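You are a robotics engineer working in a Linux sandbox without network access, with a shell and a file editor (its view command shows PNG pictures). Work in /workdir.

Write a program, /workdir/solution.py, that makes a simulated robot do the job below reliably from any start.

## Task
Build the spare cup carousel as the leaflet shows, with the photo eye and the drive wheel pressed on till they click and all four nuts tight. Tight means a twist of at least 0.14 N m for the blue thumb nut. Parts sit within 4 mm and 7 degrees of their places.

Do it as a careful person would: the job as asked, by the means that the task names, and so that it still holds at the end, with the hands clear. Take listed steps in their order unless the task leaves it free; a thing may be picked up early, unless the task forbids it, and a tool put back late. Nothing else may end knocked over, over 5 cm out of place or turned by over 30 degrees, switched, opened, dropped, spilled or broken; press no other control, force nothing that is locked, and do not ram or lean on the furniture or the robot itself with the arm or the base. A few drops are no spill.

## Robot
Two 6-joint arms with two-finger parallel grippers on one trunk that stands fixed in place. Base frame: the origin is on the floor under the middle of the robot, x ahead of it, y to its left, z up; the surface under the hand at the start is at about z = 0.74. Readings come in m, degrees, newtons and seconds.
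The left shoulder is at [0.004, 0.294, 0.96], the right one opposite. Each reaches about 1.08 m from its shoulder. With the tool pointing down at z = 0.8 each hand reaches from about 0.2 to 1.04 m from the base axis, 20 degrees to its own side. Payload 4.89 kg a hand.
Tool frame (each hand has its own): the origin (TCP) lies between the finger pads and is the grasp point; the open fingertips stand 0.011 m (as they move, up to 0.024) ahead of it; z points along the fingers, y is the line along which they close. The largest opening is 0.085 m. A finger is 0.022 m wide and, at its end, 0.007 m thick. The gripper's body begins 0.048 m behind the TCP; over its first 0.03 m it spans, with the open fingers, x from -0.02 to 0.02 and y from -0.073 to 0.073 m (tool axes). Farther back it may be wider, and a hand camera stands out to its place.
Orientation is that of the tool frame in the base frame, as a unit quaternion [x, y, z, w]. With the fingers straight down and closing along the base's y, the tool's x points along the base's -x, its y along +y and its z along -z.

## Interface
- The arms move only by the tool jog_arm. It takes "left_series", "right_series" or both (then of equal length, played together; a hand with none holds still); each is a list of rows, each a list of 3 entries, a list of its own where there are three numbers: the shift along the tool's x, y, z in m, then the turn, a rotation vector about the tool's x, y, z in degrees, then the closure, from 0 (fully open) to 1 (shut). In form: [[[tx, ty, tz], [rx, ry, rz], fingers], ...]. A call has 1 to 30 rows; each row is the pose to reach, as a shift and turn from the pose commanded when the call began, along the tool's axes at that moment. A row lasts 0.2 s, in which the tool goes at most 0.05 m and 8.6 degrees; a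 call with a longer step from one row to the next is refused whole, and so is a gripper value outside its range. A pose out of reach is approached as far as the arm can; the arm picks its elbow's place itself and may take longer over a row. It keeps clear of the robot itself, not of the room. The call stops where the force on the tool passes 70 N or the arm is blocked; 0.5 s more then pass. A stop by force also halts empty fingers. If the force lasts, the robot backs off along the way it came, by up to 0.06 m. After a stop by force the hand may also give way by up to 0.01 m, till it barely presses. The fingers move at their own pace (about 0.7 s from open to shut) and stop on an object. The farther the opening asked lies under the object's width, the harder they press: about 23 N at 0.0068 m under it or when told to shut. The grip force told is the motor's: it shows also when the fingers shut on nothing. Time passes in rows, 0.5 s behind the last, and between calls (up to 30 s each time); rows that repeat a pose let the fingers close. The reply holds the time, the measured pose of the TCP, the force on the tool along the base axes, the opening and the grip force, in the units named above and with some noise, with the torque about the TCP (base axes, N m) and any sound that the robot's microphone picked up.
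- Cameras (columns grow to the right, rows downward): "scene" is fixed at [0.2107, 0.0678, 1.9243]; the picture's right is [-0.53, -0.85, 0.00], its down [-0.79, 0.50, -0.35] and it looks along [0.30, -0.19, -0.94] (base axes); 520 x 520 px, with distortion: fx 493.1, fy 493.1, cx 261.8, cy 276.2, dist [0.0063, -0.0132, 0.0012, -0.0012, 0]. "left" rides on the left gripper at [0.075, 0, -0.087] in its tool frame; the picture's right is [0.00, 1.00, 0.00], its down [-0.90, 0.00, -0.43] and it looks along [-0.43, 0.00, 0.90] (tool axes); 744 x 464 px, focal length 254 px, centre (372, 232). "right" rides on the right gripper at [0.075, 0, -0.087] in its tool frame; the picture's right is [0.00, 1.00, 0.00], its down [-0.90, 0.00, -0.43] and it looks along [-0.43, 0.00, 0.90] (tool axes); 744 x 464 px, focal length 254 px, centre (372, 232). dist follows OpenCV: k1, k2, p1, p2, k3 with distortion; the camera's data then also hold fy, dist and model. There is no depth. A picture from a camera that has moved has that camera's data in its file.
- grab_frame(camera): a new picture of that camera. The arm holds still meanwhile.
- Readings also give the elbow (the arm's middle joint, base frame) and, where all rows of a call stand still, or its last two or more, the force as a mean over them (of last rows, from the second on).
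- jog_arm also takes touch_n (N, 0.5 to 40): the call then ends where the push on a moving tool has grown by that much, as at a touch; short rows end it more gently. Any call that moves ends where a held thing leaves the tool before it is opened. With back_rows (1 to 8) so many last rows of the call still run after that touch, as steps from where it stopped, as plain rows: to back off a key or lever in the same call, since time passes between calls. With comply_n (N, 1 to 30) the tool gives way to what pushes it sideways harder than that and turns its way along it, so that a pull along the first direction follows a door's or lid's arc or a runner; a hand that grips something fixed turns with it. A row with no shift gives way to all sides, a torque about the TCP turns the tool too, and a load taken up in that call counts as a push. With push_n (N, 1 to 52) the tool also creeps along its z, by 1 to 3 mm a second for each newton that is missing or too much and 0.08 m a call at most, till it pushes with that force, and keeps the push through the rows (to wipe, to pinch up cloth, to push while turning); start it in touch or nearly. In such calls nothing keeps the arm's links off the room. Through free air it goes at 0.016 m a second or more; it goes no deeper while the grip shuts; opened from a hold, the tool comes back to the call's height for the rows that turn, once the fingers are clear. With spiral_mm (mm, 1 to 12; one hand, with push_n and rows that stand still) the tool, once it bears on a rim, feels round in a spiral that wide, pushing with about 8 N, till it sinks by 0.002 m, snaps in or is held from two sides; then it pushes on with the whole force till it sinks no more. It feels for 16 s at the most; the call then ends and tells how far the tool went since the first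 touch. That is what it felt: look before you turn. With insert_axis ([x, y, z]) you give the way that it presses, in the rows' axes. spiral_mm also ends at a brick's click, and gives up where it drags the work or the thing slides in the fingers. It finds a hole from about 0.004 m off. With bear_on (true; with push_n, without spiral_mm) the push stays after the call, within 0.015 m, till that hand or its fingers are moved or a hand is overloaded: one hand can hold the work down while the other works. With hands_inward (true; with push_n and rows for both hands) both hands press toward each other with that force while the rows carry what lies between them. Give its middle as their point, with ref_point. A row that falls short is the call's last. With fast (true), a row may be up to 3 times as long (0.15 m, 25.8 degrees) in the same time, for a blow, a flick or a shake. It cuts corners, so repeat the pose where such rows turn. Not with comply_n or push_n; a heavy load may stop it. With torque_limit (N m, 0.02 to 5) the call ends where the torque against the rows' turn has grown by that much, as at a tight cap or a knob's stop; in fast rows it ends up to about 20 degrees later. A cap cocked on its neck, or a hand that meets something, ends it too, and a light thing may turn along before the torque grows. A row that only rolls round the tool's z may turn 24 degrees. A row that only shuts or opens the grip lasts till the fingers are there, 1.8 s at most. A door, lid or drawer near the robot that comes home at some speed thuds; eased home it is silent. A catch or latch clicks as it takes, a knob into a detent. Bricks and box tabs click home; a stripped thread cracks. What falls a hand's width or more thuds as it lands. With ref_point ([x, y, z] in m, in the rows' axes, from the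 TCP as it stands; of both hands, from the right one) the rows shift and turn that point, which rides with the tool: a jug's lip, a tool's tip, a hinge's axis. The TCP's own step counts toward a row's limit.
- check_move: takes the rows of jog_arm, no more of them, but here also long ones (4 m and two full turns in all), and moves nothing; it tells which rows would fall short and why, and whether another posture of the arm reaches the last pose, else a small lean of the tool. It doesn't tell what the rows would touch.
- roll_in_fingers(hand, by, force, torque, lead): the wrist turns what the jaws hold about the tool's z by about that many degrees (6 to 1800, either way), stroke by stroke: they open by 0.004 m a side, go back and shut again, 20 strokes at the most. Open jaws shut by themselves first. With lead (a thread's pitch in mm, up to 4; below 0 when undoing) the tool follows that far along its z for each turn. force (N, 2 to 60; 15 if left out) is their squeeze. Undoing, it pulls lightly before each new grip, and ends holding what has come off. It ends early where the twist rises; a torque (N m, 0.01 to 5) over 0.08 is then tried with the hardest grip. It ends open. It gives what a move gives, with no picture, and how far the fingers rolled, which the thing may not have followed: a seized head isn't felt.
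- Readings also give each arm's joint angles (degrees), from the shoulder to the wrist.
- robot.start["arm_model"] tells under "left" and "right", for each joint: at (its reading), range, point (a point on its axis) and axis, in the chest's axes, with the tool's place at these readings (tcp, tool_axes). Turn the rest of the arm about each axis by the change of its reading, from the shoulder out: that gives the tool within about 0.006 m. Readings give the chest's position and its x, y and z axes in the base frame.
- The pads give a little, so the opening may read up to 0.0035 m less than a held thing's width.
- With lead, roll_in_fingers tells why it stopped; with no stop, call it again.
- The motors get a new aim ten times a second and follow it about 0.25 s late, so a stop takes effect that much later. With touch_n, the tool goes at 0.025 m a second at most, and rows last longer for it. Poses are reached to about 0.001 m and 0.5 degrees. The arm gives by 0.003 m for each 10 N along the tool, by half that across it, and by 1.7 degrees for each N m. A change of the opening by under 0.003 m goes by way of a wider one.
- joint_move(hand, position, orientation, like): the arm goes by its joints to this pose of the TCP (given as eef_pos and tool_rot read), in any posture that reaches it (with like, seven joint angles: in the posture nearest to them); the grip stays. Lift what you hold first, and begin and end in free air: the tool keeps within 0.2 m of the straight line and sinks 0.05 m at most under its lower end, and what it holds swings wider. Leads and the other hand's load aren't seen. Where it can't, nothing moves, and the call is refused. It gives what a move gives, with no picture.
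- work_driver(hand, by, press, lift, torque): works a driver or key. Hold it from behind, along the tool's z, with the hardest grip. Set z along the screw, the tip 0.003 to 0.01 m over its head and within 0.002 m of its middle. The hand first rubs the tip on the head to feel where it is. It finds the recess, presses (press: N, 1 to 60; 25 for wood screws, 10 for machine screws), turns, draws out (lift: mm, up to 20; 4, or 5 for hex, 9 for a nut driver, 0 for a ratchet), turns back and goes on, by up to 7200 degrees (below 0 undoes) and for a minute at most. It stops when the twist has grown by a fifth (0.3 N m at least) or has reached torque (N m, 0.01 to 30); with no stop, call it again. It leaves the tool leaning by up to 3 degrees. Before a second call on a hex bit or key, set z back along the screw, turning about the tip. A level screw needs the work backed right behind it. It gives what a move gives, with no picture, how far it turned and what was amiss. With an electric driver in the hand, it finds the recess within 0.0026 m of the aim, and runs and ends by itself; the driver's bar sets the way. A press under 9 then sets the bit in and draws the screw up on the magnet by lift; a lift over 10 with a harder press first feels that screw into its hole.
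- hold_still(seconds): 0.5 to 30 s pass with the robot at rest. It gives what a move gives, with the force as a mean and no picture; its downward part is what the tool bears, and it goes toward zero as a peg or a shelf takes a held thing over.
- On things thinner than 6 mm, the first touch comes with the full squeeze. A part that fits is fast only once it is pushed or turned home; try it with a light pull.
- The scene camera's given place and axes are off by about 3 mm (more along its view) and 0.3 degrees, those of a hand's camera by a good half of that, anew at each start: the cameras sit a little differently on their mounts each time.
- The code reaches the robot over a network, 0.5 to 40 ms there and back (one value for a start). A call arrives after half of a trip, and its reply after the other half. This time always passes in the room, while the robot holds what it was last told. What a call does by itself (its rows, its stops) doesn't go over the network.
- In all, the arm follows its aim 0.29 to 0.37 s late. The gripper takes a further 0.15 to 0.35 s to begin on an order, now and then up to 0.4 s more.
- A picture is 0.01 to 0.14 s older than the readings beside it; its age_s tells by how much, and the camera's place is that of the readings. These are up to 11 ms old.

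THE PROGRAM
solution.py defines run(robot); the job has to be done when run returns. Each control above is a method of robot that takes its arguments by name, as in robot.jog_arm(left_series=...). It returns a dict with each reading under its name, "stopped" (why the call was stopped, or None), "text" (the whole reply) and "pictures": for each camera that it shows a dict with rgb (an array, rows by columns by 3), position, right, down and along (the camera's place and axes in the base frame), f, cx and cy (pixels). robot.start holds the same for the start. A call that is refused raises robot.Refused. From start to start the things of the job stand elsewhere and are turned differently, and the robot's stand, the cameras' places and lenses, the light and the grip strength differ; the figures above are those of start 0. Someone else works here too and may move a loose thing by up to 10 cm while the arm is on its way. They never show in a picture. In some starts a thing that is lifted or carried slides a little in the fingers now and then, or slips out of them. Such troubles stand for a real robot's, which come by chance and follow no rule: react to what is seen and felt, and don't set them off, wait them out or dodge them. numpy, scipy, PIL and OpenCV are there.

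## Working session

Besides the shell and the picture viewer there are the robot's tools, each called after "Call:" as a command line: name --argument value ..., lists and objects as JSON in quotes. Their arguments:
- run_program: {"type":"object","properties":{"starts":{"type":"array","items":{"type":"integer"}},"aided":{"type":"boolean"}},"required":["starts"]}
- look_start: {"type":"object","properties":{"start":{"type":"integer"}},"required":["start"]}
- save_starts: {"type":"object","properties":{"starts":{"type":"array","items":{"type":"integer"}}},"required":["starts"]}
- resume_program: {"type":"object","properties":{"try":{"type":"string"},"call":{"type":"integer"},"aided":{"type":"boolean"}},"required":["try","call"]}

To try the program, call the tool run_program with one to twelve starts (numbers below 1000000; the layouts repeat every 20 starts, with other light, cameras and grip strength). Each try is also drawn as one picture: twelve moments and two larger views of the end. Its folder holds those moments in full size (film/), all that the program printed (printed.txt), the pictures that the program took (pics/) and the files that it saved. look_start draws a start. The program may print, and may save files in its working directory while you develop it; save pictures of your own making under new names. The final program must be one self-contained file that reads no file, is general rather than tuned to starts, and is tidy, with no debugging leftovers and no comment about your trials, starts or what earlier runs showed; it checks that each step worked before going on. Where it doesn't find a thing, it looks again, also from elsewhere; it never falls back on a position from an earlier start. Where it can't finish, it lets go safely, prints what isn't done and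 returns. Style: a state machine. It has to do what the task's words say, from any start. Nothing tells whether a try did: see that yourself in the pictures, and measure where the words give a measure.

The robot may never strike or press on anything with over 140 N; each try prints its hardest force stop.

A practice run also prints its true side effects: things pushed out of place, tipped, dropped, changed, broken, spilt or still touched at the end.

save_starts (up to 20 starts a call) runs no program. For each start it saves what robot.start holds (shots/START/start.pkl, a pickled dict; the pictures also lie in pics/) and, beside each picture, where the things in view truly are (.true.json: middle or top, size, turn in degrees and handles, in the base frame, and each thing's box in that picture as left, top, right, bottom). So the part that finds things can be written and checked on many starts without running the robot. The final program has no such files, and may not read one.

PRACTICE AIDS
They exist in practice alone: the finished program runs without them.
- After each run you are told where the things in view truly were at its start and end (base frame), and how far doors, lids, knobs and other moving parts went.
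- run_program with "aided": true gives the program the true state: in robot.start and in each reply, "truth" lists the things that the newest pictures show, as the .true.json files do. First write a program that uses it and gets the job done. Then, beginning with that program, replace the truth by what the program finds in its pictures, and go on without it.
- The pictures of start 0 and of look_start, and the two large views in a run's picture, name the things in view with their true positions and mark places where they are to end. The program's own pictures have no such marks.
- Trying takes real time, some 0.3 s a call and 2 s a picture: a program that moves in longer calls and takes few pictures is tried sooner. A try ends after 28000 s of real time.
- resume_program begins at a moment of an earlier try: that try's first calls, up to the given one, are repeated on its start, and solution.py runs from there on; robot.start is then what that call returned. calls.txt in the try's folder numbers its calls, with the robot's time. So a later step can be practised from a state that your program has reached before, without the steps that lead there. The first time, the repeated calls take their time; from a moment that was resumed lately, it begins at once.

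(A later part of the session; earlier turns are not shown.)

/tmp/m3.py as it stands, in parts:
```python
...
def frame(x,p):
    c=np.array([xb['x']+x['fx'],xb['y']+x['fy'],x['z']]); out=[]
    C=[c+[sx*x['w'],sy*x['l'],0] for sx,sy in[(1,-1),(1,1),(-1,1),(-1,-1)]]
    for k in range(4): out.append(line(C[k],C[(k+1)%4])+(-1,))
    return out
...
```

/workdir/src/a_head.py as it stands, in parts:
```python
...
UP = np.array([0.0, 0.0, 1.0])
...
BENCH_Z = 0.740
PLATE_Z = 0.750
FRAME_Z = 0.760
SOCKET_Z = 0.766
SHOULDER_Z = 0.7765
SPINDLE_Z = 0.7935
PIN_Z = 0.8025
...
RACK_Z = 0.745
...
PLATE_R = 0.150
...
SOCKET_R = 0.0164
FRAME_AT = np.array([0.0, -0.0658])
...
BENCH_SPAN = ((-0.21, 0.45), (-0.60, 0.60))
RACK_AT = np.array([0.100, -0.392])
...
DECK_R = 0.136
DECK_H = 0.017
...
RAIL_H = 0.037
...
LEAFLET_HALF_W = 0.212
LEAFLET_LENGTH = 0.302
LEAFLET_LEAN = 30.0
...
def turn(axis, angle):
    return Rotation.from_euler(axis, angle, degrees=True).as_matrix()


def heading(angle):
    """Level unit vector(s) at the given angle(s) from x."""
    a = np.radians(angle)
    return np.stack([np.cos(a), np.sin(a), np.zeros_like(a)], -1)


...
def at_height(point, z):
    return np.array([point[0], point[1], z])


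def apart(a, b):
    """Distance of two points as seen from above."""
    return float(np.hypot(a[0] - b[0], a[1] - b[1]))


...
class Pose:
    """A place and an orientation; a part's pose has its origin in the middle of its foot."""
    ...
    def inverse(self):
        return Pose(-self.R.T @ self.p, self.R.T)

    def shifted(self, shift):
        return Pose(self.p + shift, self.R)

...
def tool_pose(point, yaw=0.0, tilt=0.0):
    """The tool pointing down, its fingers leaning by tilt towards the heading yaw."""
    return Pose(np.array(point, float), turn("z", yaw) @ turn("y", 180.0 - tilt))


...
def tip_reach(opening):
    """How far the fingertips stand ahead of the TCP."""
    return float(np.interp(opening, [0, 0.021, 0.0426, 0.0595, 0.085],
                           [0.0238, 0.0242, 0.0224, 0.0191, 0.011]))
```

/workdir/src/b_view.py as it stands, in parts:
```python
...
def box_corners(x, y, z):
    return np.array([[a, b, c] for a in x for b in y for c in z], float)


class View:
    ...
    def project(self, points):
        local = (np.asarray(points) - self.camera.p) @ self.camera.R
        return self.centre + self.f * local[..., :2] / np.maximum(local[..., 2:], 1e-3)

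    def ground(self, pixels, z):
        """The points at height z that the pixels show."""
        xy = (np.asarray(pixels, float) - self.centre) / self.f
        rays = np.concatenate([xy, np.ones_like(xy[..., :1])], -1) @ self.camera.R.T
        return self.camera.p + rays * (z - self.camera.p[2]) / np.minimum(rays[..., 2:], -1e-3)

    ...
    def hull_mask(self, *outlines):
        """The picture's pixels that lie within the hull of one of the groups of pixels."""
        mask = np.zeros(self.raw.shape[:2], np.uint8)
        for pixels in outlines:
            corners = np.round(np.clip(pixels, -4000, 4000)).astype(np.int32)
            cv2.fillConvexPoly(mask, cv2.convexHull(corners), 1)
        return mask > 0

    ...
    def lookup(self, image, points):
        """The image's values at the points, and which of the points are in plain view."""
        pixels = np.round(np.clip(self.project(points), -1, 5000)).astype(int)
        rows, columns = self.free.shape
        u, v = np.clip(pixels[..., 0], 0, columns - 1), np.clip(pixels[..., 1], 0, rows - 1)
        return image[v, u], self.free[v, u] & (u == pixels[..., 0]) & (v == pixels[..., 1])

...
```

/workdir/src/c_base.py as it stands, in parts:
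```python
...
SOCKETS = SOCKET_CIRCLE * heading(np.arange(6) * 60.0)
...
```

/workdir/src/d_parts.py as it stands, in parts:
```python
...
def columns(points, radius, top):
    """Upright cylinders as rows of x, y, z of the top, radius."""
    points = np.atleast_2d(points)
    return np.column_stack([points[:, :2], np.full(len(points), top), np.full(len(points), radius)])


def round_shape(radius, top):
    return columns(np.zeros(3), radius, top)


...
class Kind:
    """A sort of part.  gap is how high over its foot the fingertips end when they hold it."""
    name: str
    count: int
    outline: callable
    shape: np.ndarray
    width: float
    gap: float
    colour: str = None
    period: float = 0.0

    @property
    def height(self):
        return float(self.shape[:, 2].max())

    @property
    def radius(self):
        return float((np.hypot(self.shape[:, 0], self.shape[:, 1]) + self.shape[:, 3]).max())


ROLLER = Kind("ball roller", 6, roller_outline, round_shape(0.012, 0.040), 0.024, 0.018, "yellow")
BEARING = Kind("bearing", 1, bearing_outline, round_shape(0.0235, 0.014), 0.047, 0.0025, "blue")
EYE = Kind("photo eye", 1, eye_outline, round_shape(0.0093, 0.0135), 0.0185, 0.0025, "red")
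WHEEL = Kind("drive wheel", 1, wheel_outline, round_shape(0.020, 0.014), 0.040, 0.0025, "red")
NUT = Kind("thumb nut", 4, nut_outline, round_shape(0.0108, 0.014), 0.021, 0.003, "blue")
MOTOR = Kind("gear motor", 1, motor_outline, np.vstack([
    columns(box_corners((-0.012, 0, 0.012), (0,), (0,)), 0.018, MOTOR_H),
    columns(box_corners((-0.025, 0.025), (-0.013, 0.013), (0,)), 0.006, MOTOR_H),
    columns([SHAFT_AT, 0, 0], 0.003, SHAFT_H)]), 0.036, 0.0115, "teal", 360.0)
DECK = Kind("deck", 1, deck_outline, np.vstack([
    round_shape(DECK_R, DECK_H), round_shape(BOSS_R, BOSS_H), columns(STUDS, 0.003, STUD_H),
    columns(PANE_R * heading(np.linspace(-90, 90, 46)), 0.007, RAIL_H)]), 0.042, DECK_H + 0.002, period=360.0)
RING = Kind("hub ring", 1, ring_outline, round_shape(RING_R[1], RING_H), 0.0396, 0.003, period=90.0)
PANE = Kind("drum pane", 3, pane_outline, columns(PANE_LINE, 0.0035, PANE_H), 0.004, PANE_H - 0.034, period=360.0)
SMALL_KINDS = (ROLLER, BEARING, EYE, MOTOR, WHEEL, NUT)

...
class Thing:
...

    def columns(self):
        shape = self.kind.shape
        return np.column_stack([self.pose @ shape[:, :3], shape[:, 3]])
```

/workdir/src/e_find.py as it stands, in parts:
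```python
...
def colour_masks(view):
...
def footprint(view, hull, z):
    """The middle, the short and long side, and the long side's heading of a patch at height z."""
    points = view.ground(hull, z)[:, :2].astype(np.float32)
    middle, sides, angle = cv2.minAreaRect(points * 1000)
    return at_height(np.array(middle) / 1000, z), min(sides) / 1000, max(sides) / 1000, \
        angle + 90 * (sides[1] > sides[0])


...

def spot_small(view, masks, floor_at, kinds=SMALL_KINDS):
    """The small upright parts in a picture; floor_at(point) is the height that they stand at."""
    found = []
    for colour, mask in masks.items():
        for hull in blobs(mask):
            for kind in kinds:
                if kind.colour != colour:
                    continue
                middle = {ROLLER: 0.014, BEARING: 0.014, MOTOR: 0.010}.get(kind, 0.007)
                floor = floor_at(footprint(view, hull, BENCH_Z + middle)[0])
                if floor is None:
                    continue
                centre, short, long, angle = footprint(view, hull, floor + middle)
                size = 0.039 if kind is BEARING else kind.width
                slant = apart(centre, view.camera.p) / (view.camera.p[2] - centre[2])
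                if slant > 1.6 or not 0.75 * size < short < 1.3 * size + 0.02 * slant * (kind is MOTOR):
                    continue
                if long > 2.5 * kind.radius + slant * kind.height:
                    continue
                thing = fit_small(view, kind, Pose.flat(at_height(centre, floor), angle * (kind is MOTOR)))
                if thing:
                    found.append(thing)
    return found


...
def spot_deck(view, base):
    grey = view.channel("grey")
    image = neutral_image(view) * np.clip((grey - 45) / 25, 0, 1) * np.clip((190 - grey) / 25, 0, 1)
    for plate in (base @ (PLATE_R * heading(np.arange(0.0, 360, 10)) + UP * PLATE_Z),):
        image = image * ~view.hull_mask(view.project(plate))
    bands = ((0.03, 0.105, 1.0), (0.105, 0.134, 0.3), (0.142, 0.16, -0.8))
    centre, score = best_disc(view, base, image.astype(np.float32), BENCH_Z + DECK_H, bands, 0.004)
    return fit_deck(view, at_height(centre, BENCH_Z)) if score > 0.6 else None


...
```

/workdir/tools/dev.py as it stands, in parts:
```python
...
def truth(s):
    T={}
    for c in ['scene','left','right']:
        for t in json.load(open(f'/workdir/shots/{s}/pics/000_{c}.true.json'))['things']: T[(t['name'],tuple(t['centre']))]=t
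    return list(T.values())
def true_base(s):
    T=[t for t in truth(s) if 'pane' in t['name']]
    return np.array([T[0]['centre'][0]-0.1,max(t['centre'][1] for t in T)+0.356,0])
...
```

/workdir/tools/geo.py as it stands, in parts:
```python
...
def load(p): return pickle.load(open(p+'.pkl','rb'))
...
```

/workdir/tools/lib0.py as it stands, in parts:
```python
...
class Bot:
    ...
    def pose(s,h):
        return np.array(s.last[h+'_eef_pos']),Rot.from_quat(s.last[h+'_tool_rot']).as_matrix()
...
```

```bash
cd /workdir; cat src/g_arm.py; cat /tmp/e1.py; cat /tmp/t4.py
```

```text
# ---------------------------------------------------------------- the arms

FULL_OPENING = 0.085
ROLL_LIMIT = 169.0


def hand_spheres(opening):
    """Spheres (x, y, z, radius in the tool's axes) that cover the gripper and its camera."""
    half, tip = opening / 2, tip_reach(opening)
    spheres = [(0, 0, -0.088, 0.040), (0, 0, -0.125, 0.043), (0, 0, -0.16, 0.044), (0, 0, -0.20, 0.046),
               (0, 0, -0.242, 0.055), (0.080, 0, -0.099, 0.023), (0.055, 0, -0.116, 0.02),
               (-0.036, 0, -0.096, 0.023), (-0.036, 0, -0.116, 0.023)]
    for side in (-1, 1):
        for x in (-1, 0, 1):
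            spheres += [(x * 0.0075, side * (half + 0.0037), tip - 0.004, 0.004),
                        (x * 0.007, side * (half + 0.0045), tip - 0.012, 0.005),
                        (x * 0.006, side * (half + 0.006), tip - 0.022, 0.0065),
                        (x * 0.005, side * (half + 0.008), tip - 0.033, 0.009)]
        for x in (-1, 1):
            spheres += [(x * 0.006, side * (half + 0.015), tip - 0.048, 0.014),
                        (x * 0.006, side * (0.036 + 0.5 * half), -0.05, 0.015),
                        (x * 0.006, side * (0.042 + 0.35 * half), -0.072, 0.016)]
    return np.array(spheres)


class Linkage:
    """Where an arm's wrist and forearm are for a pose of its tool."""

    def __init__(self, model, chest):
        points = chest @ model["point"]
        axes = np.array(model["axis"]) @ chest.R.T
        side, tcp = axes[1], chest @ model["tcp"]
        self.root = at_height(points[0], points[1][2])
        self.offset = (points[6] - points[0]) @ side
        self.upper = np.linalg.norm(np.cross(points[3] - points[1], side))
        self.fore = np.linalg.norm(np.cross(points[4] - points[3], side))
        self.wrist = abs((points[6] - points[4]) @ axes[5])
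        self.hand = abs((tcp - points[5]) @ chest.R @ np.array(model["tool_axes"])[2])

    def solve(self, tool):
        """The reach to spare, the last joint's angle, and spheres that cover wrist and forearm."""
        along = tool.R[:, 2]
        centre = tool.p - self.hand * along
        radial = max(apart(centre, self.root), 0.2)
        swing = bearing_of(centre - self.root) - np.degrees(np.arcsin(self.offset / radial))
        side = heading(swing + 90.0)
        ahead = unit(np.cross(along, side))
        roll = np.degrees(np.arctan2(np.cross(tool.R[:, 0], ahead) @ -along, -ahead @ tool.R[:, 0]))
        inner = centre - self.wrist * ahead
        end = inner - self.offset * side
        span = np.linalg.norm(end - self.root)
        spare = min(self.upper + self.fore - 0.008 - span, span - 0.16)
        chord = (end - self.root) / span
        bend = np.arccos(np.clip((self.fore ** 2 + span ** 2 - self.upper ** 2) / (2 * self.fore * span), -1, 1))
        to_elbow = -np.cos(bend) * chord + np.sin(bend) * np.cross(chord, side)
        centres = [inner, (inner + end) / 2] + [end + to_elbow * s for s in (0, 0.06, 0.12, 0.2, 0.28)]
        return spare, roll, np.column_stack([centres, np.full(len(centres), 0.052)])

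    def free_yaw(self, tool):
        """The tool's yaw, counted so that the last joint never passes its stop between two poses."""
        roll = self.solve(tool)[1]
        return wrap(tool_yaw(tool) - roll) + roll


class Arm:
    """One arm with its gripper and its camera."""

    def __init__(self, link, name):
        self.link = link
        self.name = name
        start = link.reply
        chest = Pose(np.array(start["chest position"]), np.array(start["chest axes"]).T)
        self.linkage = Linkage(start["arm_model"][name], chest)
        self.closure = float(np.clip(1 - self.opening / FULL_OPENING, 0, 1))
        self.mount = np.zeros(7)
        self.gains = np.ones(3)
        self.base = None
        self.load = None

    def reading(self, what):
        return self.link.reply[f"{self.name}_{what}"]

    @property
    def tool(self):
        return Pose(np.array(self.reading("eef_pos")), Rotation.from_quat(self.reading("tool_rot")).as_matrix())

    @property
    def opening(self):
        return self.reading("grip_width")

    @property
    def force(self):
        return np.array(self.reading("ft_force"))

    def view_of(self, reply):
        return View(reply["pictures"][self.name], self.tool, self.opening, self.mount)

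    def play(self, poses, **options):
        """Moves the tool through the poses, one a row; gives the reason if it was stopped."""
        while poses:
            here, rows = self.tool.inverse(), []
            for pose in poses[:30]:
                step = here @ pose
                rotation = Rotation.from_matrix(step.R).as_rotvec(degrees=True)
                if np.linalg.norm(rotation) > 160 and rows:
                    break
                rows.append([step.p.tolist(), rotation.tolist(), self.closure])
            poses = poses[len(rows):]
            stopped = self.link.call("jog_arm", **{f"{self.name}_series": rows}, **options)["stopped"]
            if stopped:
                return stopped
        return None

    def line(self, start, goal, step):
        """Poses on the straight way from start to goal, turning the way the wrist allows."""
        yaws = [self.linkage.free_yaw(pose) for pose in (start, goal)]
        tilts = [tool_tilt(pose) for pose in (start, goal)]
        angle = np.hypot(yaws[1] - yaws[0], tilts[1] - tilts[0])
        count = int(max(np.linalg.norm(goal.p - start.p) / step, angle / 7.5)) + 1
        shares = np.arange(1, count) / count
        return [tool_pose(start.p + s * (goal.p - start.p), np.interp(s, [0, 1], yaws),
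                          np.interp(s, [0, 1], tilts)) for s in shares] + [goal]

    def move(self, goal, step=0.02, rest=0, **options):
        return self.play(self.line(self.tool, goal, step) + [goal] * rest, **options)

    def set_opening(self, opening):
        self.closure = float(np.clip(1 - opening / FULL_OPENING, 0, 1))
        return self.play([self.tool] * 2)


class Link:
    """The robot's controls, with its latest reply."""

    def __init__(self, robot):
        self.robot = robot
        self.reply = robot.start

    def call(self, control, **arguments):
        try:
            reply = getattr(self.robot, control)(**arguments)
        except self.robot.Refused as refusal:
            raise Failure(f"{control} was refused: {refusal}") from refusal
        self.reply = {**self.reply, **reply}
        return reply

import pickle
def save(v,name):
    ok,b=cv2.imencode('.png',v.raw)
    pickle.dump(dict(png=b,given=(v.given.p,v.given.R),f=v.given_f,centre=v.centre,tool=(v.tool.p,v.tool.R),opening=v.opening),open(name+'.pkl','wb'))
def run(robot):
    L=Link(robot); A={h:Arm(L,h) for h in HANDS}
    base,sc=spot_base([A[h].view_of(robot.start) for h in HANDS]); B=base.p
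    def pic(a,name):
        v=a.view_of(L.call('grab_frame',camera=a.name)); save(v,name); return v
    park={'right':tool_pose([0.4,-0.52,1.05],0),'left':tool_pose([0.4,0.52,1.05],0)}
    A['left'].move(park['left'],0.04)
    for h in HANDS:
        a=A[h]; V=[]
        spots=[(0.0,-0.40,1.0,-12),(0.20,-0.42,1.0,-8)] if h=='right' else [(0.0,0.33,1.0,-12)]
        for i,(dx,dy,z,t) in enumerate(spots):
            g=tool_pose(B+[dx,dy,z],0,t)
            while a.linkage.solve(g)[0]<0: g=g.shifted(-0.01*unit(at_height(g.p-a.linkage.root,0)))
            a.move(g,0.04,rest=1); pic(a,f'{h}_s{i}')
        c=B-0.02*unit(at_height(B-a.linkage.root,0))
        for i,(yaw,z) in enumerate([(-100,0.90),(0,0.96),(100,0.90)]):
            yaw+=bearing_of(B-a.linkage.root)
            g=tool_pose(at_height(c,z),yaw,0)
            while a.linkage.solve(g)[0]<0: g=g.shifted(-0.01*unit(at_height(g.p-a.linkage.root,0)))
            if i==0: a.move(tool_pose(at_height(g.p,1.0)-[0.04,0,0],yaw,0),0.04)
            a.move(g,0.04,rest=1); V.append(pic(a,f'{h}_c{i}'))
        m,b,sh=fit_mount(V,Pose.flat(base.p,0)); print(h,(m*1000).round(1),b.p.round(4),round(b.yaw,2),round(sh,2))
        a.move(tool_pose(at_height(c,1.02)-[0.1,0,0],yaw-100,0),0.04)
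        a.move(park[h],0.04)
    if abs(B[0]-0.745)<0.01:
        A['left'].move(tool_pose([0.55,0.0,0.98],0,0),0.04,rest=1)
        A['right'].move(tool_pose([0.5,-0.22,1.02],90,60),0.04,rest=1)
        pic(A['right'],'hand0'); save(A['left'].view_of(L.call('grab_frame',camera='left')),'hand0_l')
        A['left'].move(tool_pose([0.55,0.0,0.98],-90,0),0.04,rest=1)
        pic(A['right'],'hand1'); save(A['left'].view_of(L.call('grab_frame',camera='left')),'hand1_l')
        for i,o in enumerate((0.06,0.04,0.02,0.0)):
            A['left'].set_opening(o); pic(A['left'],f'open{i}')
        pic(A['right'],'hand2')
exec(open('/workdir/tools/dev.py').read())
import collections
tm=collections.Counter(); errs={}
for s in range(20):
    V=start_views(s); base,_=fit_flat(V,base_outline,spot_base(V)[0],True,least=15); T=truth(s)
    def floor(p):
        q=base.inverse()@p
        return BENCH_Z if BENCH_SPAN[0][0]<q[0]<BENCH_SPAN[0][1] and abs(q[1])<0.6 else None
    F=[]; out=[]
    for v in V:
        v.balance(bench_gains(v,base,None)); g0=v.gains; v.balance(bench_gains(v,base,v.gains))
        t=time.time(); F+=spot_small(v,colour_masks(v),floor); tm['s']+=time.time()-t
        t=time.time(); F+=[x for x in(spot_ring(v,base),spot_deck(v,base)) if x]; tm['r']+=time.time()-t
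    t=time.time(); lf,sc=spot_leaflet(V,base); tm['l']+=time.time()-t
    hit=set(); nuts=[]
    for f in F:
        k=f.kind.name.split()[-1]
        c=[(apart(f.pose.p,t['centre']),i) for i,t in enumerate(T) if t['name'].endswith(k)]
        d,i=min(c) if c else (9,0)
        if d<0.012:
            hit.add(i); ye=wrap(f.pose.yaw-T[i]['yaw']-(90 if k=='deck' else 0),f.kind.period) if f.kind.period else 0
            errs.setdefault(k,[]).append((d*1000,abs(ye)))
            if abs(ye)>3: out.append(f'yaw {k} {ye:.0f}')
        elif k=='nut':
            if all(apart(f.pose.p,n)>0.012 for n in nuts): nuts.append(f.pose.p)
        else: out.append(f'FALSE {k} {(f.pose.p-base.p)[:2].round(3)}')
    miss=[t['name'].split()[-1] for i,t in enumerate(T) if i not in hit and 'pane' not in t['name']]
    print(s,'miss',miss,'othernuts',len(nuts),out,'leaf',(lf.p-base.p)[:2].round(3),round(lf.yaw),round(sc,2))
for k,e in errs.items(): e=np.array(e); print(k,len(e),np.median(e,0).round(1),e.max(0).round(1))
print(tm)
```

View /workdir/start0/pics/000_scene.png

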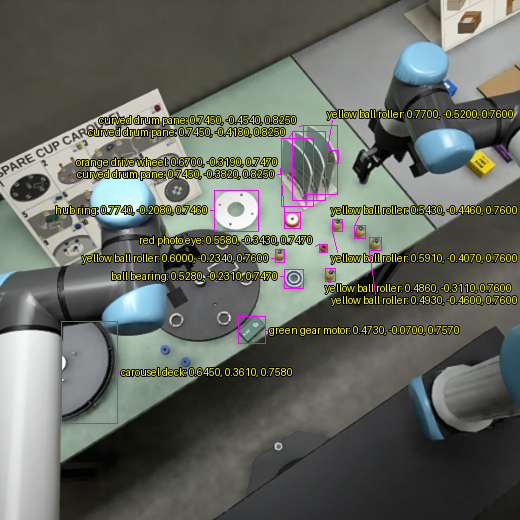

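```bash
cd /workdir; ls view | head -80; ls runs/007_start19 runs/007_start19/pics; cat tools/mont.py; python3 - <<'E'
exec(open('/workdir/tools/dev.py').read())
for s in range(20):
    b=true_base(s); T=truth(s)
    print(s,b[:2].round(3),' '.join(f"{t['name'].split()[-1][:3]}({t['centre'][0]-b[0]:.2f},{t['centre'][1]-b[1]:.2f}"+(f",{t['yaw']:.0f})" if t['name'].split()[-1] in('deck','motor') else ')') for t in sorted(T,key=lambda t:t['name']) if 'pane' not in t['name']))
E
```

```text
a.png
b.png
c.png
d.png
leaf0.png
leaf1.png
leaf2.png
runs/007_start19:
calls.txt
film
film.png
hand0.pkl
hand0_l.pkl
hand1.pkl
hand1_l.pkl
hand2.pkl
left_c0.pkl
left_c1.pkl
left_c2.pkl
left_s0.pkl
open0.pkl
open1.pkl
open2.pkl
open3.pkl
pics
printed.txt
right_c0.pkl
right_c1.pkl
right_c2.pkl
right_s0.pkl
right_s1.pkl
solution.py

runs/007_start19/pics:
000_left.json
000_left.png
000_right.json
000_right.png
000_scene.json
000_scene.png
003_right.json
003_right.png
006_right.json
006_right.png
009_right.json
009_right.png
012_right.json
012_right.png
014_right.json
014_right.png
020_left.json
020_left.png
024_left.json
024_left.png
026_left.json
026_left.png
029_left.json
029_left.png
036_right.json
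036_right.png
037_left.json
037_left.png
039_right.json
039_right.png
040_left.json
040_left.png
042_left.json
042_left.png
045_left.json
045_left.png
047_left.json
047_left.png
049_left.json
049_left.png
050_right.json
050_right.png
import sys, cv2, numpy as np
def mont(files, cols, out, scale=1.0, crop=None):
    ims=[]
    for f in files:
        im=cv2.imread(f) if isinstance(f,str) else f
        if crop: im=im[crop[1]:crop[3],crop[0]:crop[2]]
        im=cv2.resize(im,None,fx=scale,fy=scale,interpolation=cv2.INTER_CUBIC if scale>1 else cv2.INTER_AREA)
        ims.append(im)
    h=max(i.shape[0] for i in ims); w=max(i.shape[1] for i in ims)
    rows=(len(ims)+cols-1)//cols
    M=np.zeros((rows*h,cols*w,3),np.uint8)
    for k,i in enumerate(ims):
        M[(k//cols)*h:(k//cols)*h+i.shape[0],(k%cols)*w:(k%cols)*w+i.shape[1]]=i
    cv2.imwrite(out,M)
if __name__=='__main__':
    mont(sys.argv[4:],int(sys.argv[2]),sys.argv[1],float(sys.argv[3]))
0 [ 0.645 -0.026] bea(-0.12,-0.20) nut(0.02,-0.53) dec(0.00,0.39,133) mot(-0.17,-0.04,100) rin(0.13,-0.18) whe(0.03,-0.29) eye(-0.09,-0.32) rol(0.12,-0.49) rol(-0.10,-0.42) rol(-0.05,-0.38) rol(-0.16,-0.28) rol(-0.15,-0.43) rol(-0.05,-0.21)
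1 [0.595 0.074] bea(-0.06,-0.20) nut(-0.04,-0.26) dec(0.05,0.40,72) mot(-0.12,-0.45,-75) rin(0.08,-0.24) whe(-0.16,-0.11) eye(0.18,-0.06) rol(-0.02,-0.34) rol(-0.17,-0.56) rol(0.10,-0.55) rol(-0.10,-0.52) rol(0.28,-0.44) rol(-0.16,-0.25)
2 [0.695 0.124] bea(-0.12,-0.30) nut(0.09,-0.50) dec(0.03,0.38,-88) mot(-0.07,-0.19,-177) rin(0.11,-0.25) whe(-0.04,-0.31) eye(-0.18,0.17) rol(-0.09,-0.37) rol(-0.04,-0.36) rol(-0.05,-0.52) rol(-0.16,-0.22) rol(-0.13,-0.41) rol(-0.06,-0.24)
3 [0.595 0.024] bea(-0.16,-0.09) nut(-0.15,-0.30) dec(0.02,0.37,-65) mot(0.15,-0.12,165) rin(0.09,-0.24) whe(-0.13,-0.42) eye(-0.12,-0.20) rol(-0.03,-0.49) rol(-0.13,-0.51) rol(-0.01,-0.36) rol(-0.12,-0.26) rol(-0.05,-0.19) rol(-0.03,-0.32)
4 [0.595 0.074] bea(-0.02,-0.41) nut(-0.08,-0.20) dec(-0.06,0.38,-47) mot(0.22,-0.32,-155) rin(0.13,-0.20) whe(-0.01,-0.20) eye(-0.15,-0.41) rol(-0.15,-0.12) rol(-0.04,-0.27) rol(-0.13,-0.33) rol(0.14,-0.51) rol(0.06,-0.52) rol(-0.09,-0.26)
5 [0.645 0.124] bea(-0.15,-0.08) nut(0.24,-0.50) dec(0.01,0.40,106) mot(-0.06,-0.25,-118) rin(0.06,-0.26) whe(-0.02,-0.51) eye(-0.18,0.04) rol(-0.07,-0.39) rol(-0.07,-0.33) rol(-0.04,-0.45) rol(-0.09,-0.16) rol(-0.14,-0.42) rol(-0.12,-0.51)
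6 [ 0.595 -0.026] bea(-0.13,-0.23) nut(-0.15,-0.38) dec(-0.05,0.35,80) mot(0.02,-0.21,-92) rin(0.11,-0.26) whe(0.21,-0.03) eye(-0.14,0.15) rol(-0.12,-0.17) rol(-0.04,-0.16) rol(0.10,-0.50) rol(-0.12,-0.46) rol(-0.03,-0.47) rol(0.03,-0.52)
7 [ 0.595 -0.026] bea(-0.06,-0.33) nut(-0.06,-0.18) dec(0.03,0.38,-80) mot(-0.08,-0.25,-83) rin(0.10,-0.23) whe(-0.12,-0.16) eye(-0.17,-0.04) rol(-0.16,-0.10) rol(-0.00,-0.44) rol(-0.15,-0.23) rol(-0.15,-0.37) rol(0.21,-0.39) rol(-0.11,-0.51)
8 [ 0.595 -0.026] bea(-0.09,-0.17) nut(-0.08,-0.27) dec(0.07,0.39,-80) mot(-0.02,-0.28,177) rin(0.11,-0.23) whe(0.11,-0.55) eye(-0.14,-0.19) rol(-0.17,-0.31) rol(-0.09,-0.36) rol(0.02,-0.48) rol(-0.15,-0.41) rol(-0.04,-0.54) rol(-0.04,-0.40)
9 [0.595 0.024] bea(-0.17,-0.22) nut(-0.02,-0.54) dec(0.02,0.27,83) mot(-0.09,-0.18,-11) rin(0.09,-0.21) whe(-0.12,-0.36) eye(-0.16,-0.14) rol(-0.12,-0.45) rol(-0.01,-0.34) rol(-0.02,-0.46) rol(-0.14,-0.30) rol(-0.02,-0.25) rol(-0.10,-0.52)
10 [0.695 0.024] bea(-0.11,-0.26) nut(0.01,-0.47) dec(0.01,0.41,105) mot(-0.02,-0.25,175) rin(0.13,-0.21) whe(-0.15,-0.43) eye(-0.12,-0.14) rol(-0.05,-0.48) rol(0.05,-0.32) rol(0.25,-0.49) rol(0.25,-0.37) rol(-0.05,-0.38) rol(-0.11,-0.51)
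11 [0.545 0.174] bea(-0.02,-0.23) nut(-0.06,-0.49) dec(0.01,0.40,128) mot(-0.05,-0.32,3) rin(0.12,-0.22) whe(0.04,-0.50) eye(-0.15,-0.10) rol(-0.13,-0.23) rol(-0.05,-0.40) rol(-0.12,-0.15) rol(-0.13,-0.43) rol(-0.14,-0.32) rol(0.13,-0.53)
12 [0.695 0.024] bea(-0.16,-0.24) nut(-0.14,-0.41) dec(0.09,0.39,96) mot(-0.04,-0.21,-69) rin(0.12,-0.25) whe(0.19,-0.03) eye(-0.11,-0.15) rol(-0.10,-0.31) rol(-0.12,-0.49) rol(0.12,-0.56) rol(-0.10,-0.36) rol(-0.03,-0.50) rol(-0.04,-0.29)
13 [0.595 0.024] bea(-0.16,-0.11) nut(0.27,-0.27) dec(0.00,0.34,-85) mot(-0.04,-0.23,25) rin(0.11,-0.23) whe(-0.02,-0.34) eye(-0.10,-0.23) rol(-0.12,-0.40) rol(-0.09,-0.17) rol(-0.04,-0.55) rol(-0.11,-0.50) rol(0.25,-0.43) rol(-0.08,-0.30)
14 [0.695 0.024] bea(-0.14,-0.14) nut(0.03,-0.50) dec(-0.00,0.38,77) mot(-0.01,-0.40,85) rin(0.10,-0.23) whe(-0.11,-0.27) eye(-0.14,-0.38) rol(-0.02,-0.52) rol(-0.09,-0.38) rol(-0.16,-0.47) rol(-0.09,-0.34) rol(-0.09,-0.49) rol(0.22,-0.37)
15 [0.545 0.024] bea(-0.15,-0.27) nut(0.19,-0.22) dec(-0.02,0.38,135) mot(-0.14,-0.17,-94) rin(0.08,-0.20) whe(-0.06,-0.24) eye(-0.13,-0.36) rol(0.05,-0.50) rol(-0.03,-0.55) rol(-0.15,-0.09) rol(0.01,-0.55) rol(0.24,-0.49) rol(-0.12,-0.41)
16 [ 0.645 -0.026] bea(0.15,-0.08) nut(-0.14,-0.27) dec(0.05,0.34,91) mot(-0.04,-0.19,21) rin(0.09,-0.24) whe(0.27,-0.25) eye(-0.11,-0.19) rol(-0.08,-0.29) rol(0.00,-0.55) rol(-0.13,-0.40) rol(-0.15,-0.20) rol(-0.12,-0.50) rol(-0.15,-0.14)
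17 [ 0.545 -0.026] bea(0.15,-0.11) nut(0.18,-0.49) dec(0.05,0.33,-99) mot(-0.14,-0.20,-91) rin(0.02,-0.24) whe(-0.12,-0.12) eye(-0.06,-0.33) rol(-0.12,-0.30) rol(0.04,-0.53) rol(-0.12,-0.43) rol(-0.18,-0.11) rol(-0.12,-0.51) rol(-0.02,-0.40)
18 [0.695 0.174] bea(-0.03,-0.21) nut(-0.18,-0.28) dec(0.05,0.38,95) mot(-0.04,-0.39,30) rin(0.11,-0.22) whe(0.22,-0.40) eye(-0.13,-0.16) rol(-0.10,-0.50) rol(-0.08,-0.14) rol(-0.10,-0.21) rol(-0.11,-0.32) rol(-0.03,-0.53) rol(-0.11,-0.38)
19 [0.745 0.174] bea(-0.03,-0.20) nut(-0.15,-0.07) dec(-0.01,0.38,108) mot(-0.07,-0.39,98) rin(0.12,-0.23) whe(0.12,-0.54) eye(-0.09,-0.47) rol(-0.11,-0.21) rol(-0.02,-0.33) rol(-0.16,-0.39) rol(-0.02,-0.49) rol(0.26,-0.34) rol(-0.13,-0.32)
```

View /workdir/view/leaf0.png

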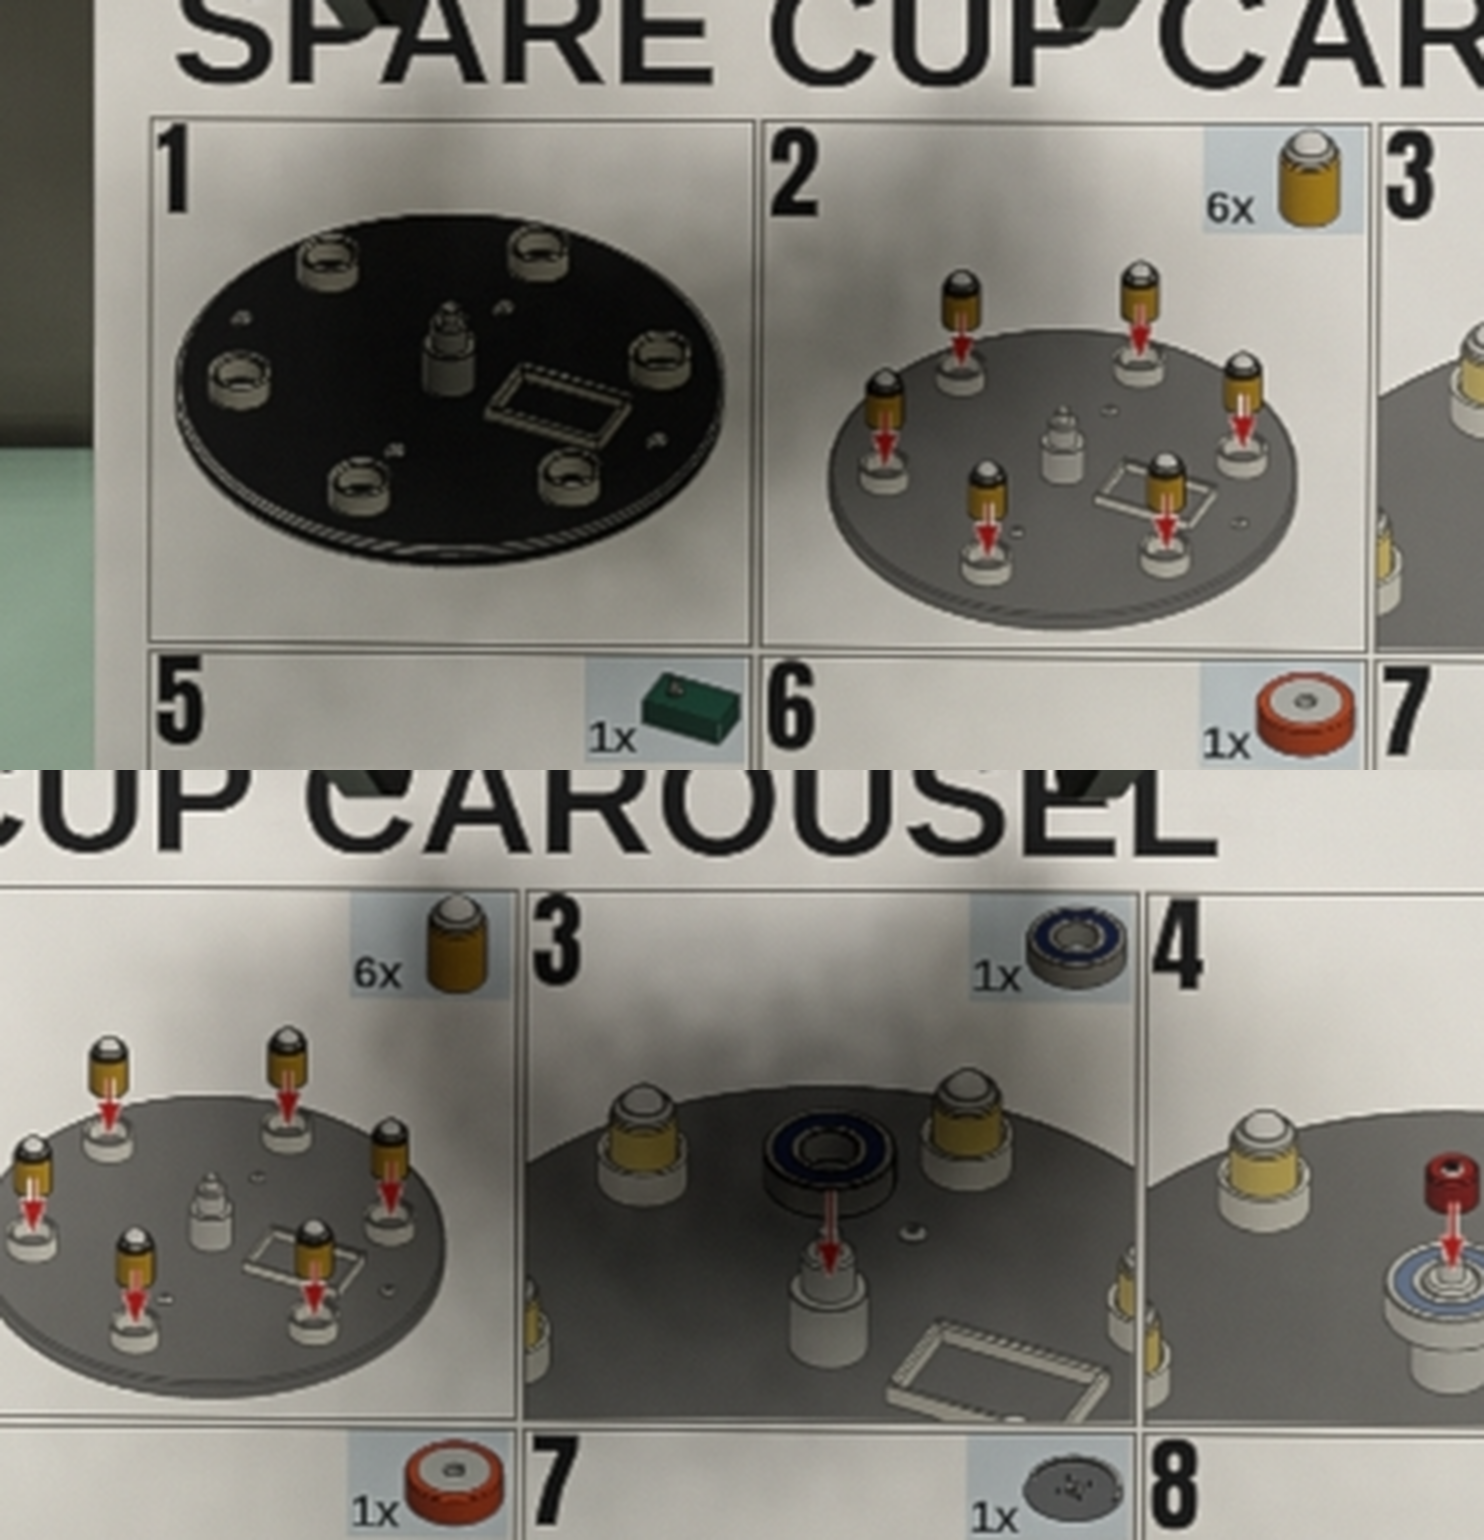

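View /workdir/runs/007_start19/pics/003_right.png

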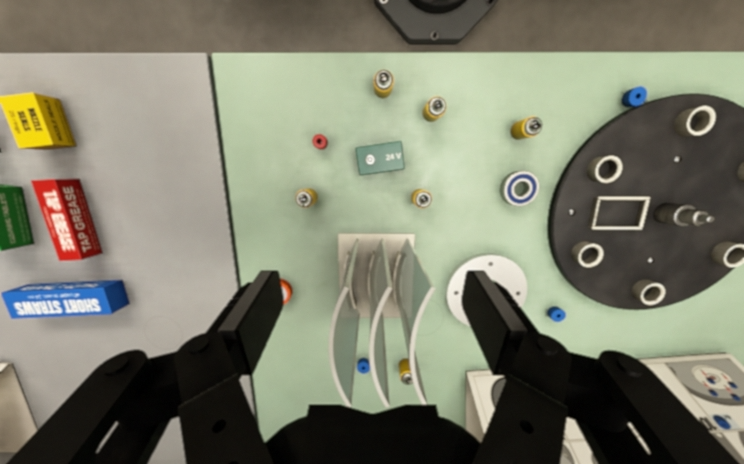

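```bash
cd /workdir; python3 - <<'E'
import re
s=open('src/d_parts.py').read()
s=s.replace('''    """A sort of part.  gap is how high over its foot the fingertips end when they hold it."""
    name: str
    count: int
    outline: callable
    shape: np.ndarray
    width: float
    gap: float
    colour: str = None
    period: float = 0.0
''','''    """A sort of part.

    gap is how high over its foot the fingertips end when they hold it, and period the turn after
    which it looks the same (0 if it is round).  It is held at hold_at, with one of the tool's yaws.
    """
    name: str
    count: int
    outline: callable
    shape: np.ndarray
    width: float
    gap: float
    colour: str = None
    period: float = 0.0
    yaws: tuple = (0.0,)
    hold_at: tuple = (0.0, 0.0)
''')
s=s.replace('''        return float((np.hypot(self.shape[:, 0], self.shape[:, 1]) + self.shape[:, 3]).max())
''','''        return float((np.hypot(self.shape[:, 0], self.shape[:, 1]) + self.shape[:, 3]).max())

    def grip(self, yaw, tilt):
        """The pose of the tool that holds the part, in the part's frame."""
        inset = 0.015 if self is PANE else 0.005
        lean = np.radians(abs(tilt))
        height = self.gap + inset * np.cos(lean) + 0.011 * np.sin(lean)
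        pad = tool_pose(at_height(self.hold_at, height), yaw, tilt)
        return pad.shifted((inset - tip_reach(self.width)) * pad.R[:, 2])

    def turns(self, pose):
        """The poses in which the part looks the same as in this one."""
        return [Pose(pose.p, pose.R @ turn("z", yaw)) for yaw in np.arange(0.0, 360.0, self.period or 15.0)]
''')
s=s.replace('''0.036, 0.0115, "teal", 360.0)''','''0.036, 0.0115, "teal", 360.0, (0.0, 180.0))''')
s=s.replace('''0.007, RAIL_H)]), 0.042, DECK_H + 0.002, period=360.0)''','''0.007, RAIL_H)]),
    0.042, DECK_H + 0.002, period=360.0, yaws=(90.0, -90.0))''')
s=s.replace('''0.0396, 0.003, period=90.0)''','''0.0396, 0.003,
            period=90.0, yaws=(90.0, -90.0), hold_at=(0.0392, 0.0))''')
s=s.replace('''PANE_H - 0.034, period=360.0)''','''PANE_H - 0.034,
            period=360.0, yaws=(90.0, -90.0))''')
s=s.replace('''    def columns(self):
        shape = self.kind.shape
        return np.column_stack([self.pose @ shape[:, :3], shape[:, 3]])
''','''    def columns(self):
        return moved(self.kind.shape, self.pose)
''')
s=s.replace('''def round_shape(radius, top):''','''def moved(shape, pose):
    return np.column_stack([pose @ shape[:, :3], shape[:, 3:]])


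def round_shape(radius, top):''')
open('src/d_parts.py','w').write(s)

s=open('src/e_find.py').read()
s=s.replace('''def spot_small(view, masks, floor_at, kinds=SMALL_KINDS):
    """The small upright parts in a picture; floor_at(point) is the height that they stand at."""''','''def spot_small(view, masks, floor_seen):
    """The small upright parts in a picture; floor_seen tells the height that one stands at."""''')
s=s.replace("for kind in kinds:\n","for kind in SMALL_KINDS:\n")
s=s.replace("floor = floor_at(footprint(view, hull, BENCH_Z + middle)[0])","floor = floor_seen(view, (hull.min(0) + hull.max(0)) / 2, middle)")
s=s.replace('''    for plate in (base @ (PLATE_R * heading(np.arange(0.0, 360, 10)) + UP * PLATE_Z),):
        image = image * ~view.hull_mask(view.project(plate))
''','''    plate = base @ (PLATE_R * heading(np.arange(0.0, 360, 10)) + UP * PLATE_Z)
    image = image * ~view.hull_mask(view.project(plate))
''')
open('src/e_find.py','w').write(s)
E
cat > src/f_bench.py <<'E'


# ---------------------------------------------------------------- the bench

FIXTURES = np.vstack([
    round_shape(PLATE_R, PLATE_Z), columns(SOCKETS, SOCKET_R, SOCKET_Z),
    columns(box_corners((-0.012, 0.012), FRAME_AT[1] + np.array([-0.024, 0, 0.024]), (0,)), 0.013, FRAME_Z),
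    round_shape(0.014, SHOULDER_Z), round_shape(0.0097, SPINDLE_Z), round_shape(0.0045, PIN_Z),
    columns(box_corners(*(RACK_AT[:, None] + np.linspace(-0.055, 0.055, 5)), (0,)), 0.018, RACK_Z),
    round_shape(5.0, BENCH_Z), columns(box_corners((0,), (-5.66, 5.66), (0,)), 5.0, BENCH_Z + 0.08)])


def silhouette(view, thing, margin):
    """Pixels whose hull covers a thing."""
    rim = (thing.kind.radius + margin) * heading(np.arange(0.0, 360.0, 20.0))
    return view.project(thing.pose @ np.vstack([rim - UP * margin, rim + UP * (thing.kind.height + margin)]))


class Bench:
    """What is known of the bench and of the parts on it."""

    def __init__(self, base):
        self.base = base
        self.leaflet = None
        self.loose = []
        self.fitted = []

    def all_of(self, kind):
        return [thing for thing in self.loose if thing.kind is kind]

    def wanted(self, kind):
        return kind.count - sum(thing.kind is kind for thing in self.fitted)

    def obstacles(self, without=()):
        things = [thing.columns() for thing in self.loose + self.fitted if thing not in without]
        return np.vstack([moved(FIXTURES, self.base)] + things)

    def on_leaflet(self, points):
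        """Points in the leaflet's own axes: behind it, across it, and up along it."""
        return Pose(self.leaflet.p, self.leaflet.R @ turn("y", LEAFLET_LEAN)).inverse() @ points

    def clearance(self, bodies, obstacles):
        """The least distance of bodies (x, y, z, round radius, flat radius) from the obstacles."""
        level = np.linalg.norm(bodies[:, None, :2] - obstacles[:, :2], axis=2) - obstacles[:, 3] - bodies[:, 4:]
        above = bodies[:, 2:3] - obstacles[:, 2]
        gaps = np.hypot(np.maximum(level, 0), np.maximum(above, 0)) + np.minimum(np.maximum(level, above), 0)
        behind, across, along = self.on_leaflet(bodies[:, :3]).T
        outside = np.maximum([-behind, np.abs(across) - LEAFLET_HALF_W, along - LEAFLET_LENGTH], 0)
        leaflet = np.linalg.norm(outside, axis=0) - bodies[:, 4] - 0.008
        return float((np.minimum(gaps.min(1), leaflet) - bodies[:, 3]).min())

    def floor_seen(self, view, pixel, height):
        """The height of the surface under a thing whose point so high over its foot shows at the pixel."""
        decks = [thing.pose.p for thing in self.loose + self.fitted if thing.kind is DECK]
        for centre, radius in [(p + UP * DECK_H, DECK_R) for p in decks] + [(self.base.p + UP * PLATE_Z, PLATE_R)]:
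            if apart(view.ground(pixel, centre[2] + height), centre) < radius:
                return centre[2]
        point = view.ground(pixel, BENCH_Z + height)
        near, far = self.on_leaflet(np.array([view.camera.p, point]))
        if near[0] < 0 < far[0] and abs(np.interp(0, [near[0], far[0]], [near[1], far[1]])) < LEAFLET_HALF_W:
            return None
        local = self.base.inverse() @ point
        return BENCH_Z if all(low < v < high for v, (low, high) in zip(local, BENCH_SPAN)) else None

    def note(self, view, held=None):
        """Takes in the small loose parts that a picture shows, and gives them."""
        known = [thing for thing in self.fitted + [held] if thing and thing.kind.colour]
        masks = colour_masks(view)
        for thing in known:
            masks[thing.kind.colour] &= ~view.hull_mask(silhouette(view, thing, 0.003))
        seen = [self.merge(thing) for thing in spot_small(view, masks, self.floor_seen)]
        for kind in SMALL_KINDS:
            unseen = [thing for thing in self.all_of(kind) if thing not in seen]
            fresh = [thing for thing in seen if thing.kind is kind]
            surplus = len(unseen) + len(fresh) - self.wanted(kind) + (held is not None and held.kind is kind)
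            if surplus > 0 and fresh:
                unseen.sort(key=lambda old: (not view.lookup(view.free, old.pose.p)[1],
                                             min(apart(old.pose.p, new.pose.p) for new in fresh)))
                for thing in unseen[:surplus]:
                    self.loose.remove(thing)
        return seen

    def merge(self, sighting):
        """Puts a sighting on the map and gives the map's entry for it."""
        kind = sighting.kind
        for thing in self.all_of(kind):
            distance = apart(thing.pose.p, sighting.pose.p)
            if distance < 0.017 or kind.count == 1:
                if sighting.blur < 1.3 * thing.blur or distance > 6 * sighting.blur:
                    thing.pose, thing.blur = sighting.pose, sighting.blur
                return thing
        self.loose.append(sighting)
        return sighting
E
python3 - <<'E'
exec(open('/workdir/tools/dev.py').read())
import pprint
d=pickle.load(open('/workdir/shots/0/start.pkl','rb')); print(d.keys())
E
head -c 1500 runs/005_start0/calls.txt; cat runs/005_start0/printed.txt | head -30
```

```text
dict_keys(['stopped', 'text', 'time_s', 'left_eef_pos', 'left_tool_rot', 'left_ft_force', 'left_ft_torque', 'left_grip_width', 'left_gripper_force', 'left_joint angles', 'left_elbow', 'right_eef_pos', 'right_tool_rot', 'right_ft_force', 'right_ft_torque', 'right_grip_width', 'right_gripper_force', 'right_joint angles', 'right_elbow', 'chest position', 'chest axes', 'pictures', 'arm_model'])
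1 1.7 s jog_arm
2 2.8 s hold_still
3 3.8 s hold_still
4 3.8 s grab_frame
5 5.2 s jog_arm
6 6.2 s hold_still
7 7.2 s hold_still
8 7.2 s grab_frame
9 10.4 s jog_arm
10 11.4 s hold_still
11 12.4 s hold_still
12 12.5 s grab_frame
13 15.6 s jog_arm
14 16.6 s hold_still
15 17.7 s hold_still
16 17.7 s grab_frame
17 20.8 s jog_arm
18 21.9 s hold_still
19 22.9 s hold_still
20 22.9 s grab_frame
21 26.1 s jog_arm
22 27.1 s hold_still
23 28.1 s hold_still
24 28.2 s grab_frame
25 30.1 s jog_arm
26 31.1 s hold_still
27 32.1 s hold_still
28 32.2 s grab_frame
29 34.5 s jog_arm
30 37.0 s jog_arm
31 40.1 s jog_arm
32 41.2 s hold_still
33 42.2 s hold_still
34 42.2 s grab_frame
35 43.6 s jog_arm
36 44.6 s hold_still
37 45.6 s hold_still
38 45.7 s grab_frame
39 48.8 s jog_arm
40 49.8 s hold_still
41 50.9 s hold_still
42 50.9 s grab_frame
43 54.0 s jog_arm
44 55.0 s hold_still
45 56.1 s hold_still
46 56.1 s grab_frame
47 59.2 s jog_arm
48 60.3 s hold_still
49 61.3 s hold_still
50 61.3 s grab_frame
51 64.5 s jog_arm
52 65.5 s hold_still
53 66.5 s hold_still
54 66.6 s grab_frame
55 68.5 s jog_arm
56 69.5 s hold_still
57 70.5 s hold_still
58 70.6 s grab_frame
59 72.7 s jog_arm
60 74.6 s jog_arm
61 77.5 s jog_arm
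62 81.3 s jog_arm
63 82.3 s hold_still
64 84.5 s jog_arm
65 87.6 s jog_arm
66 88.6 s hold_still
67 90.7 s jog_arm
68 93.6 s jog_arm
69 94.6 s hold_still
70 96.7 s jog_arm
71 99.3 s jog_arm
72 100.4 s hold_still
73 102.3 s jog_arm
74 105.0 s jog_arm
STOP stopped in row 16 (right hand): the force on the tool changed by as much as was asked; the commanded pose now lies on the row's line, as far along as the tool got
STOP stopped in row 13 (right hand): the force on the tool changed by as much as was asked; the commanded pose now lies on the row's line, as far along as the tool got
STOP stopped in row 12 (right hand): the force on the tool changed by as much as was asked; the commanded pose now lies on the row's line, as far along as the tool got
STOP stopped in row 10 (right hand): the force on the tool changed by as much as was asked; the commanded pose now lies on the row's line, as far along as the tool got
```

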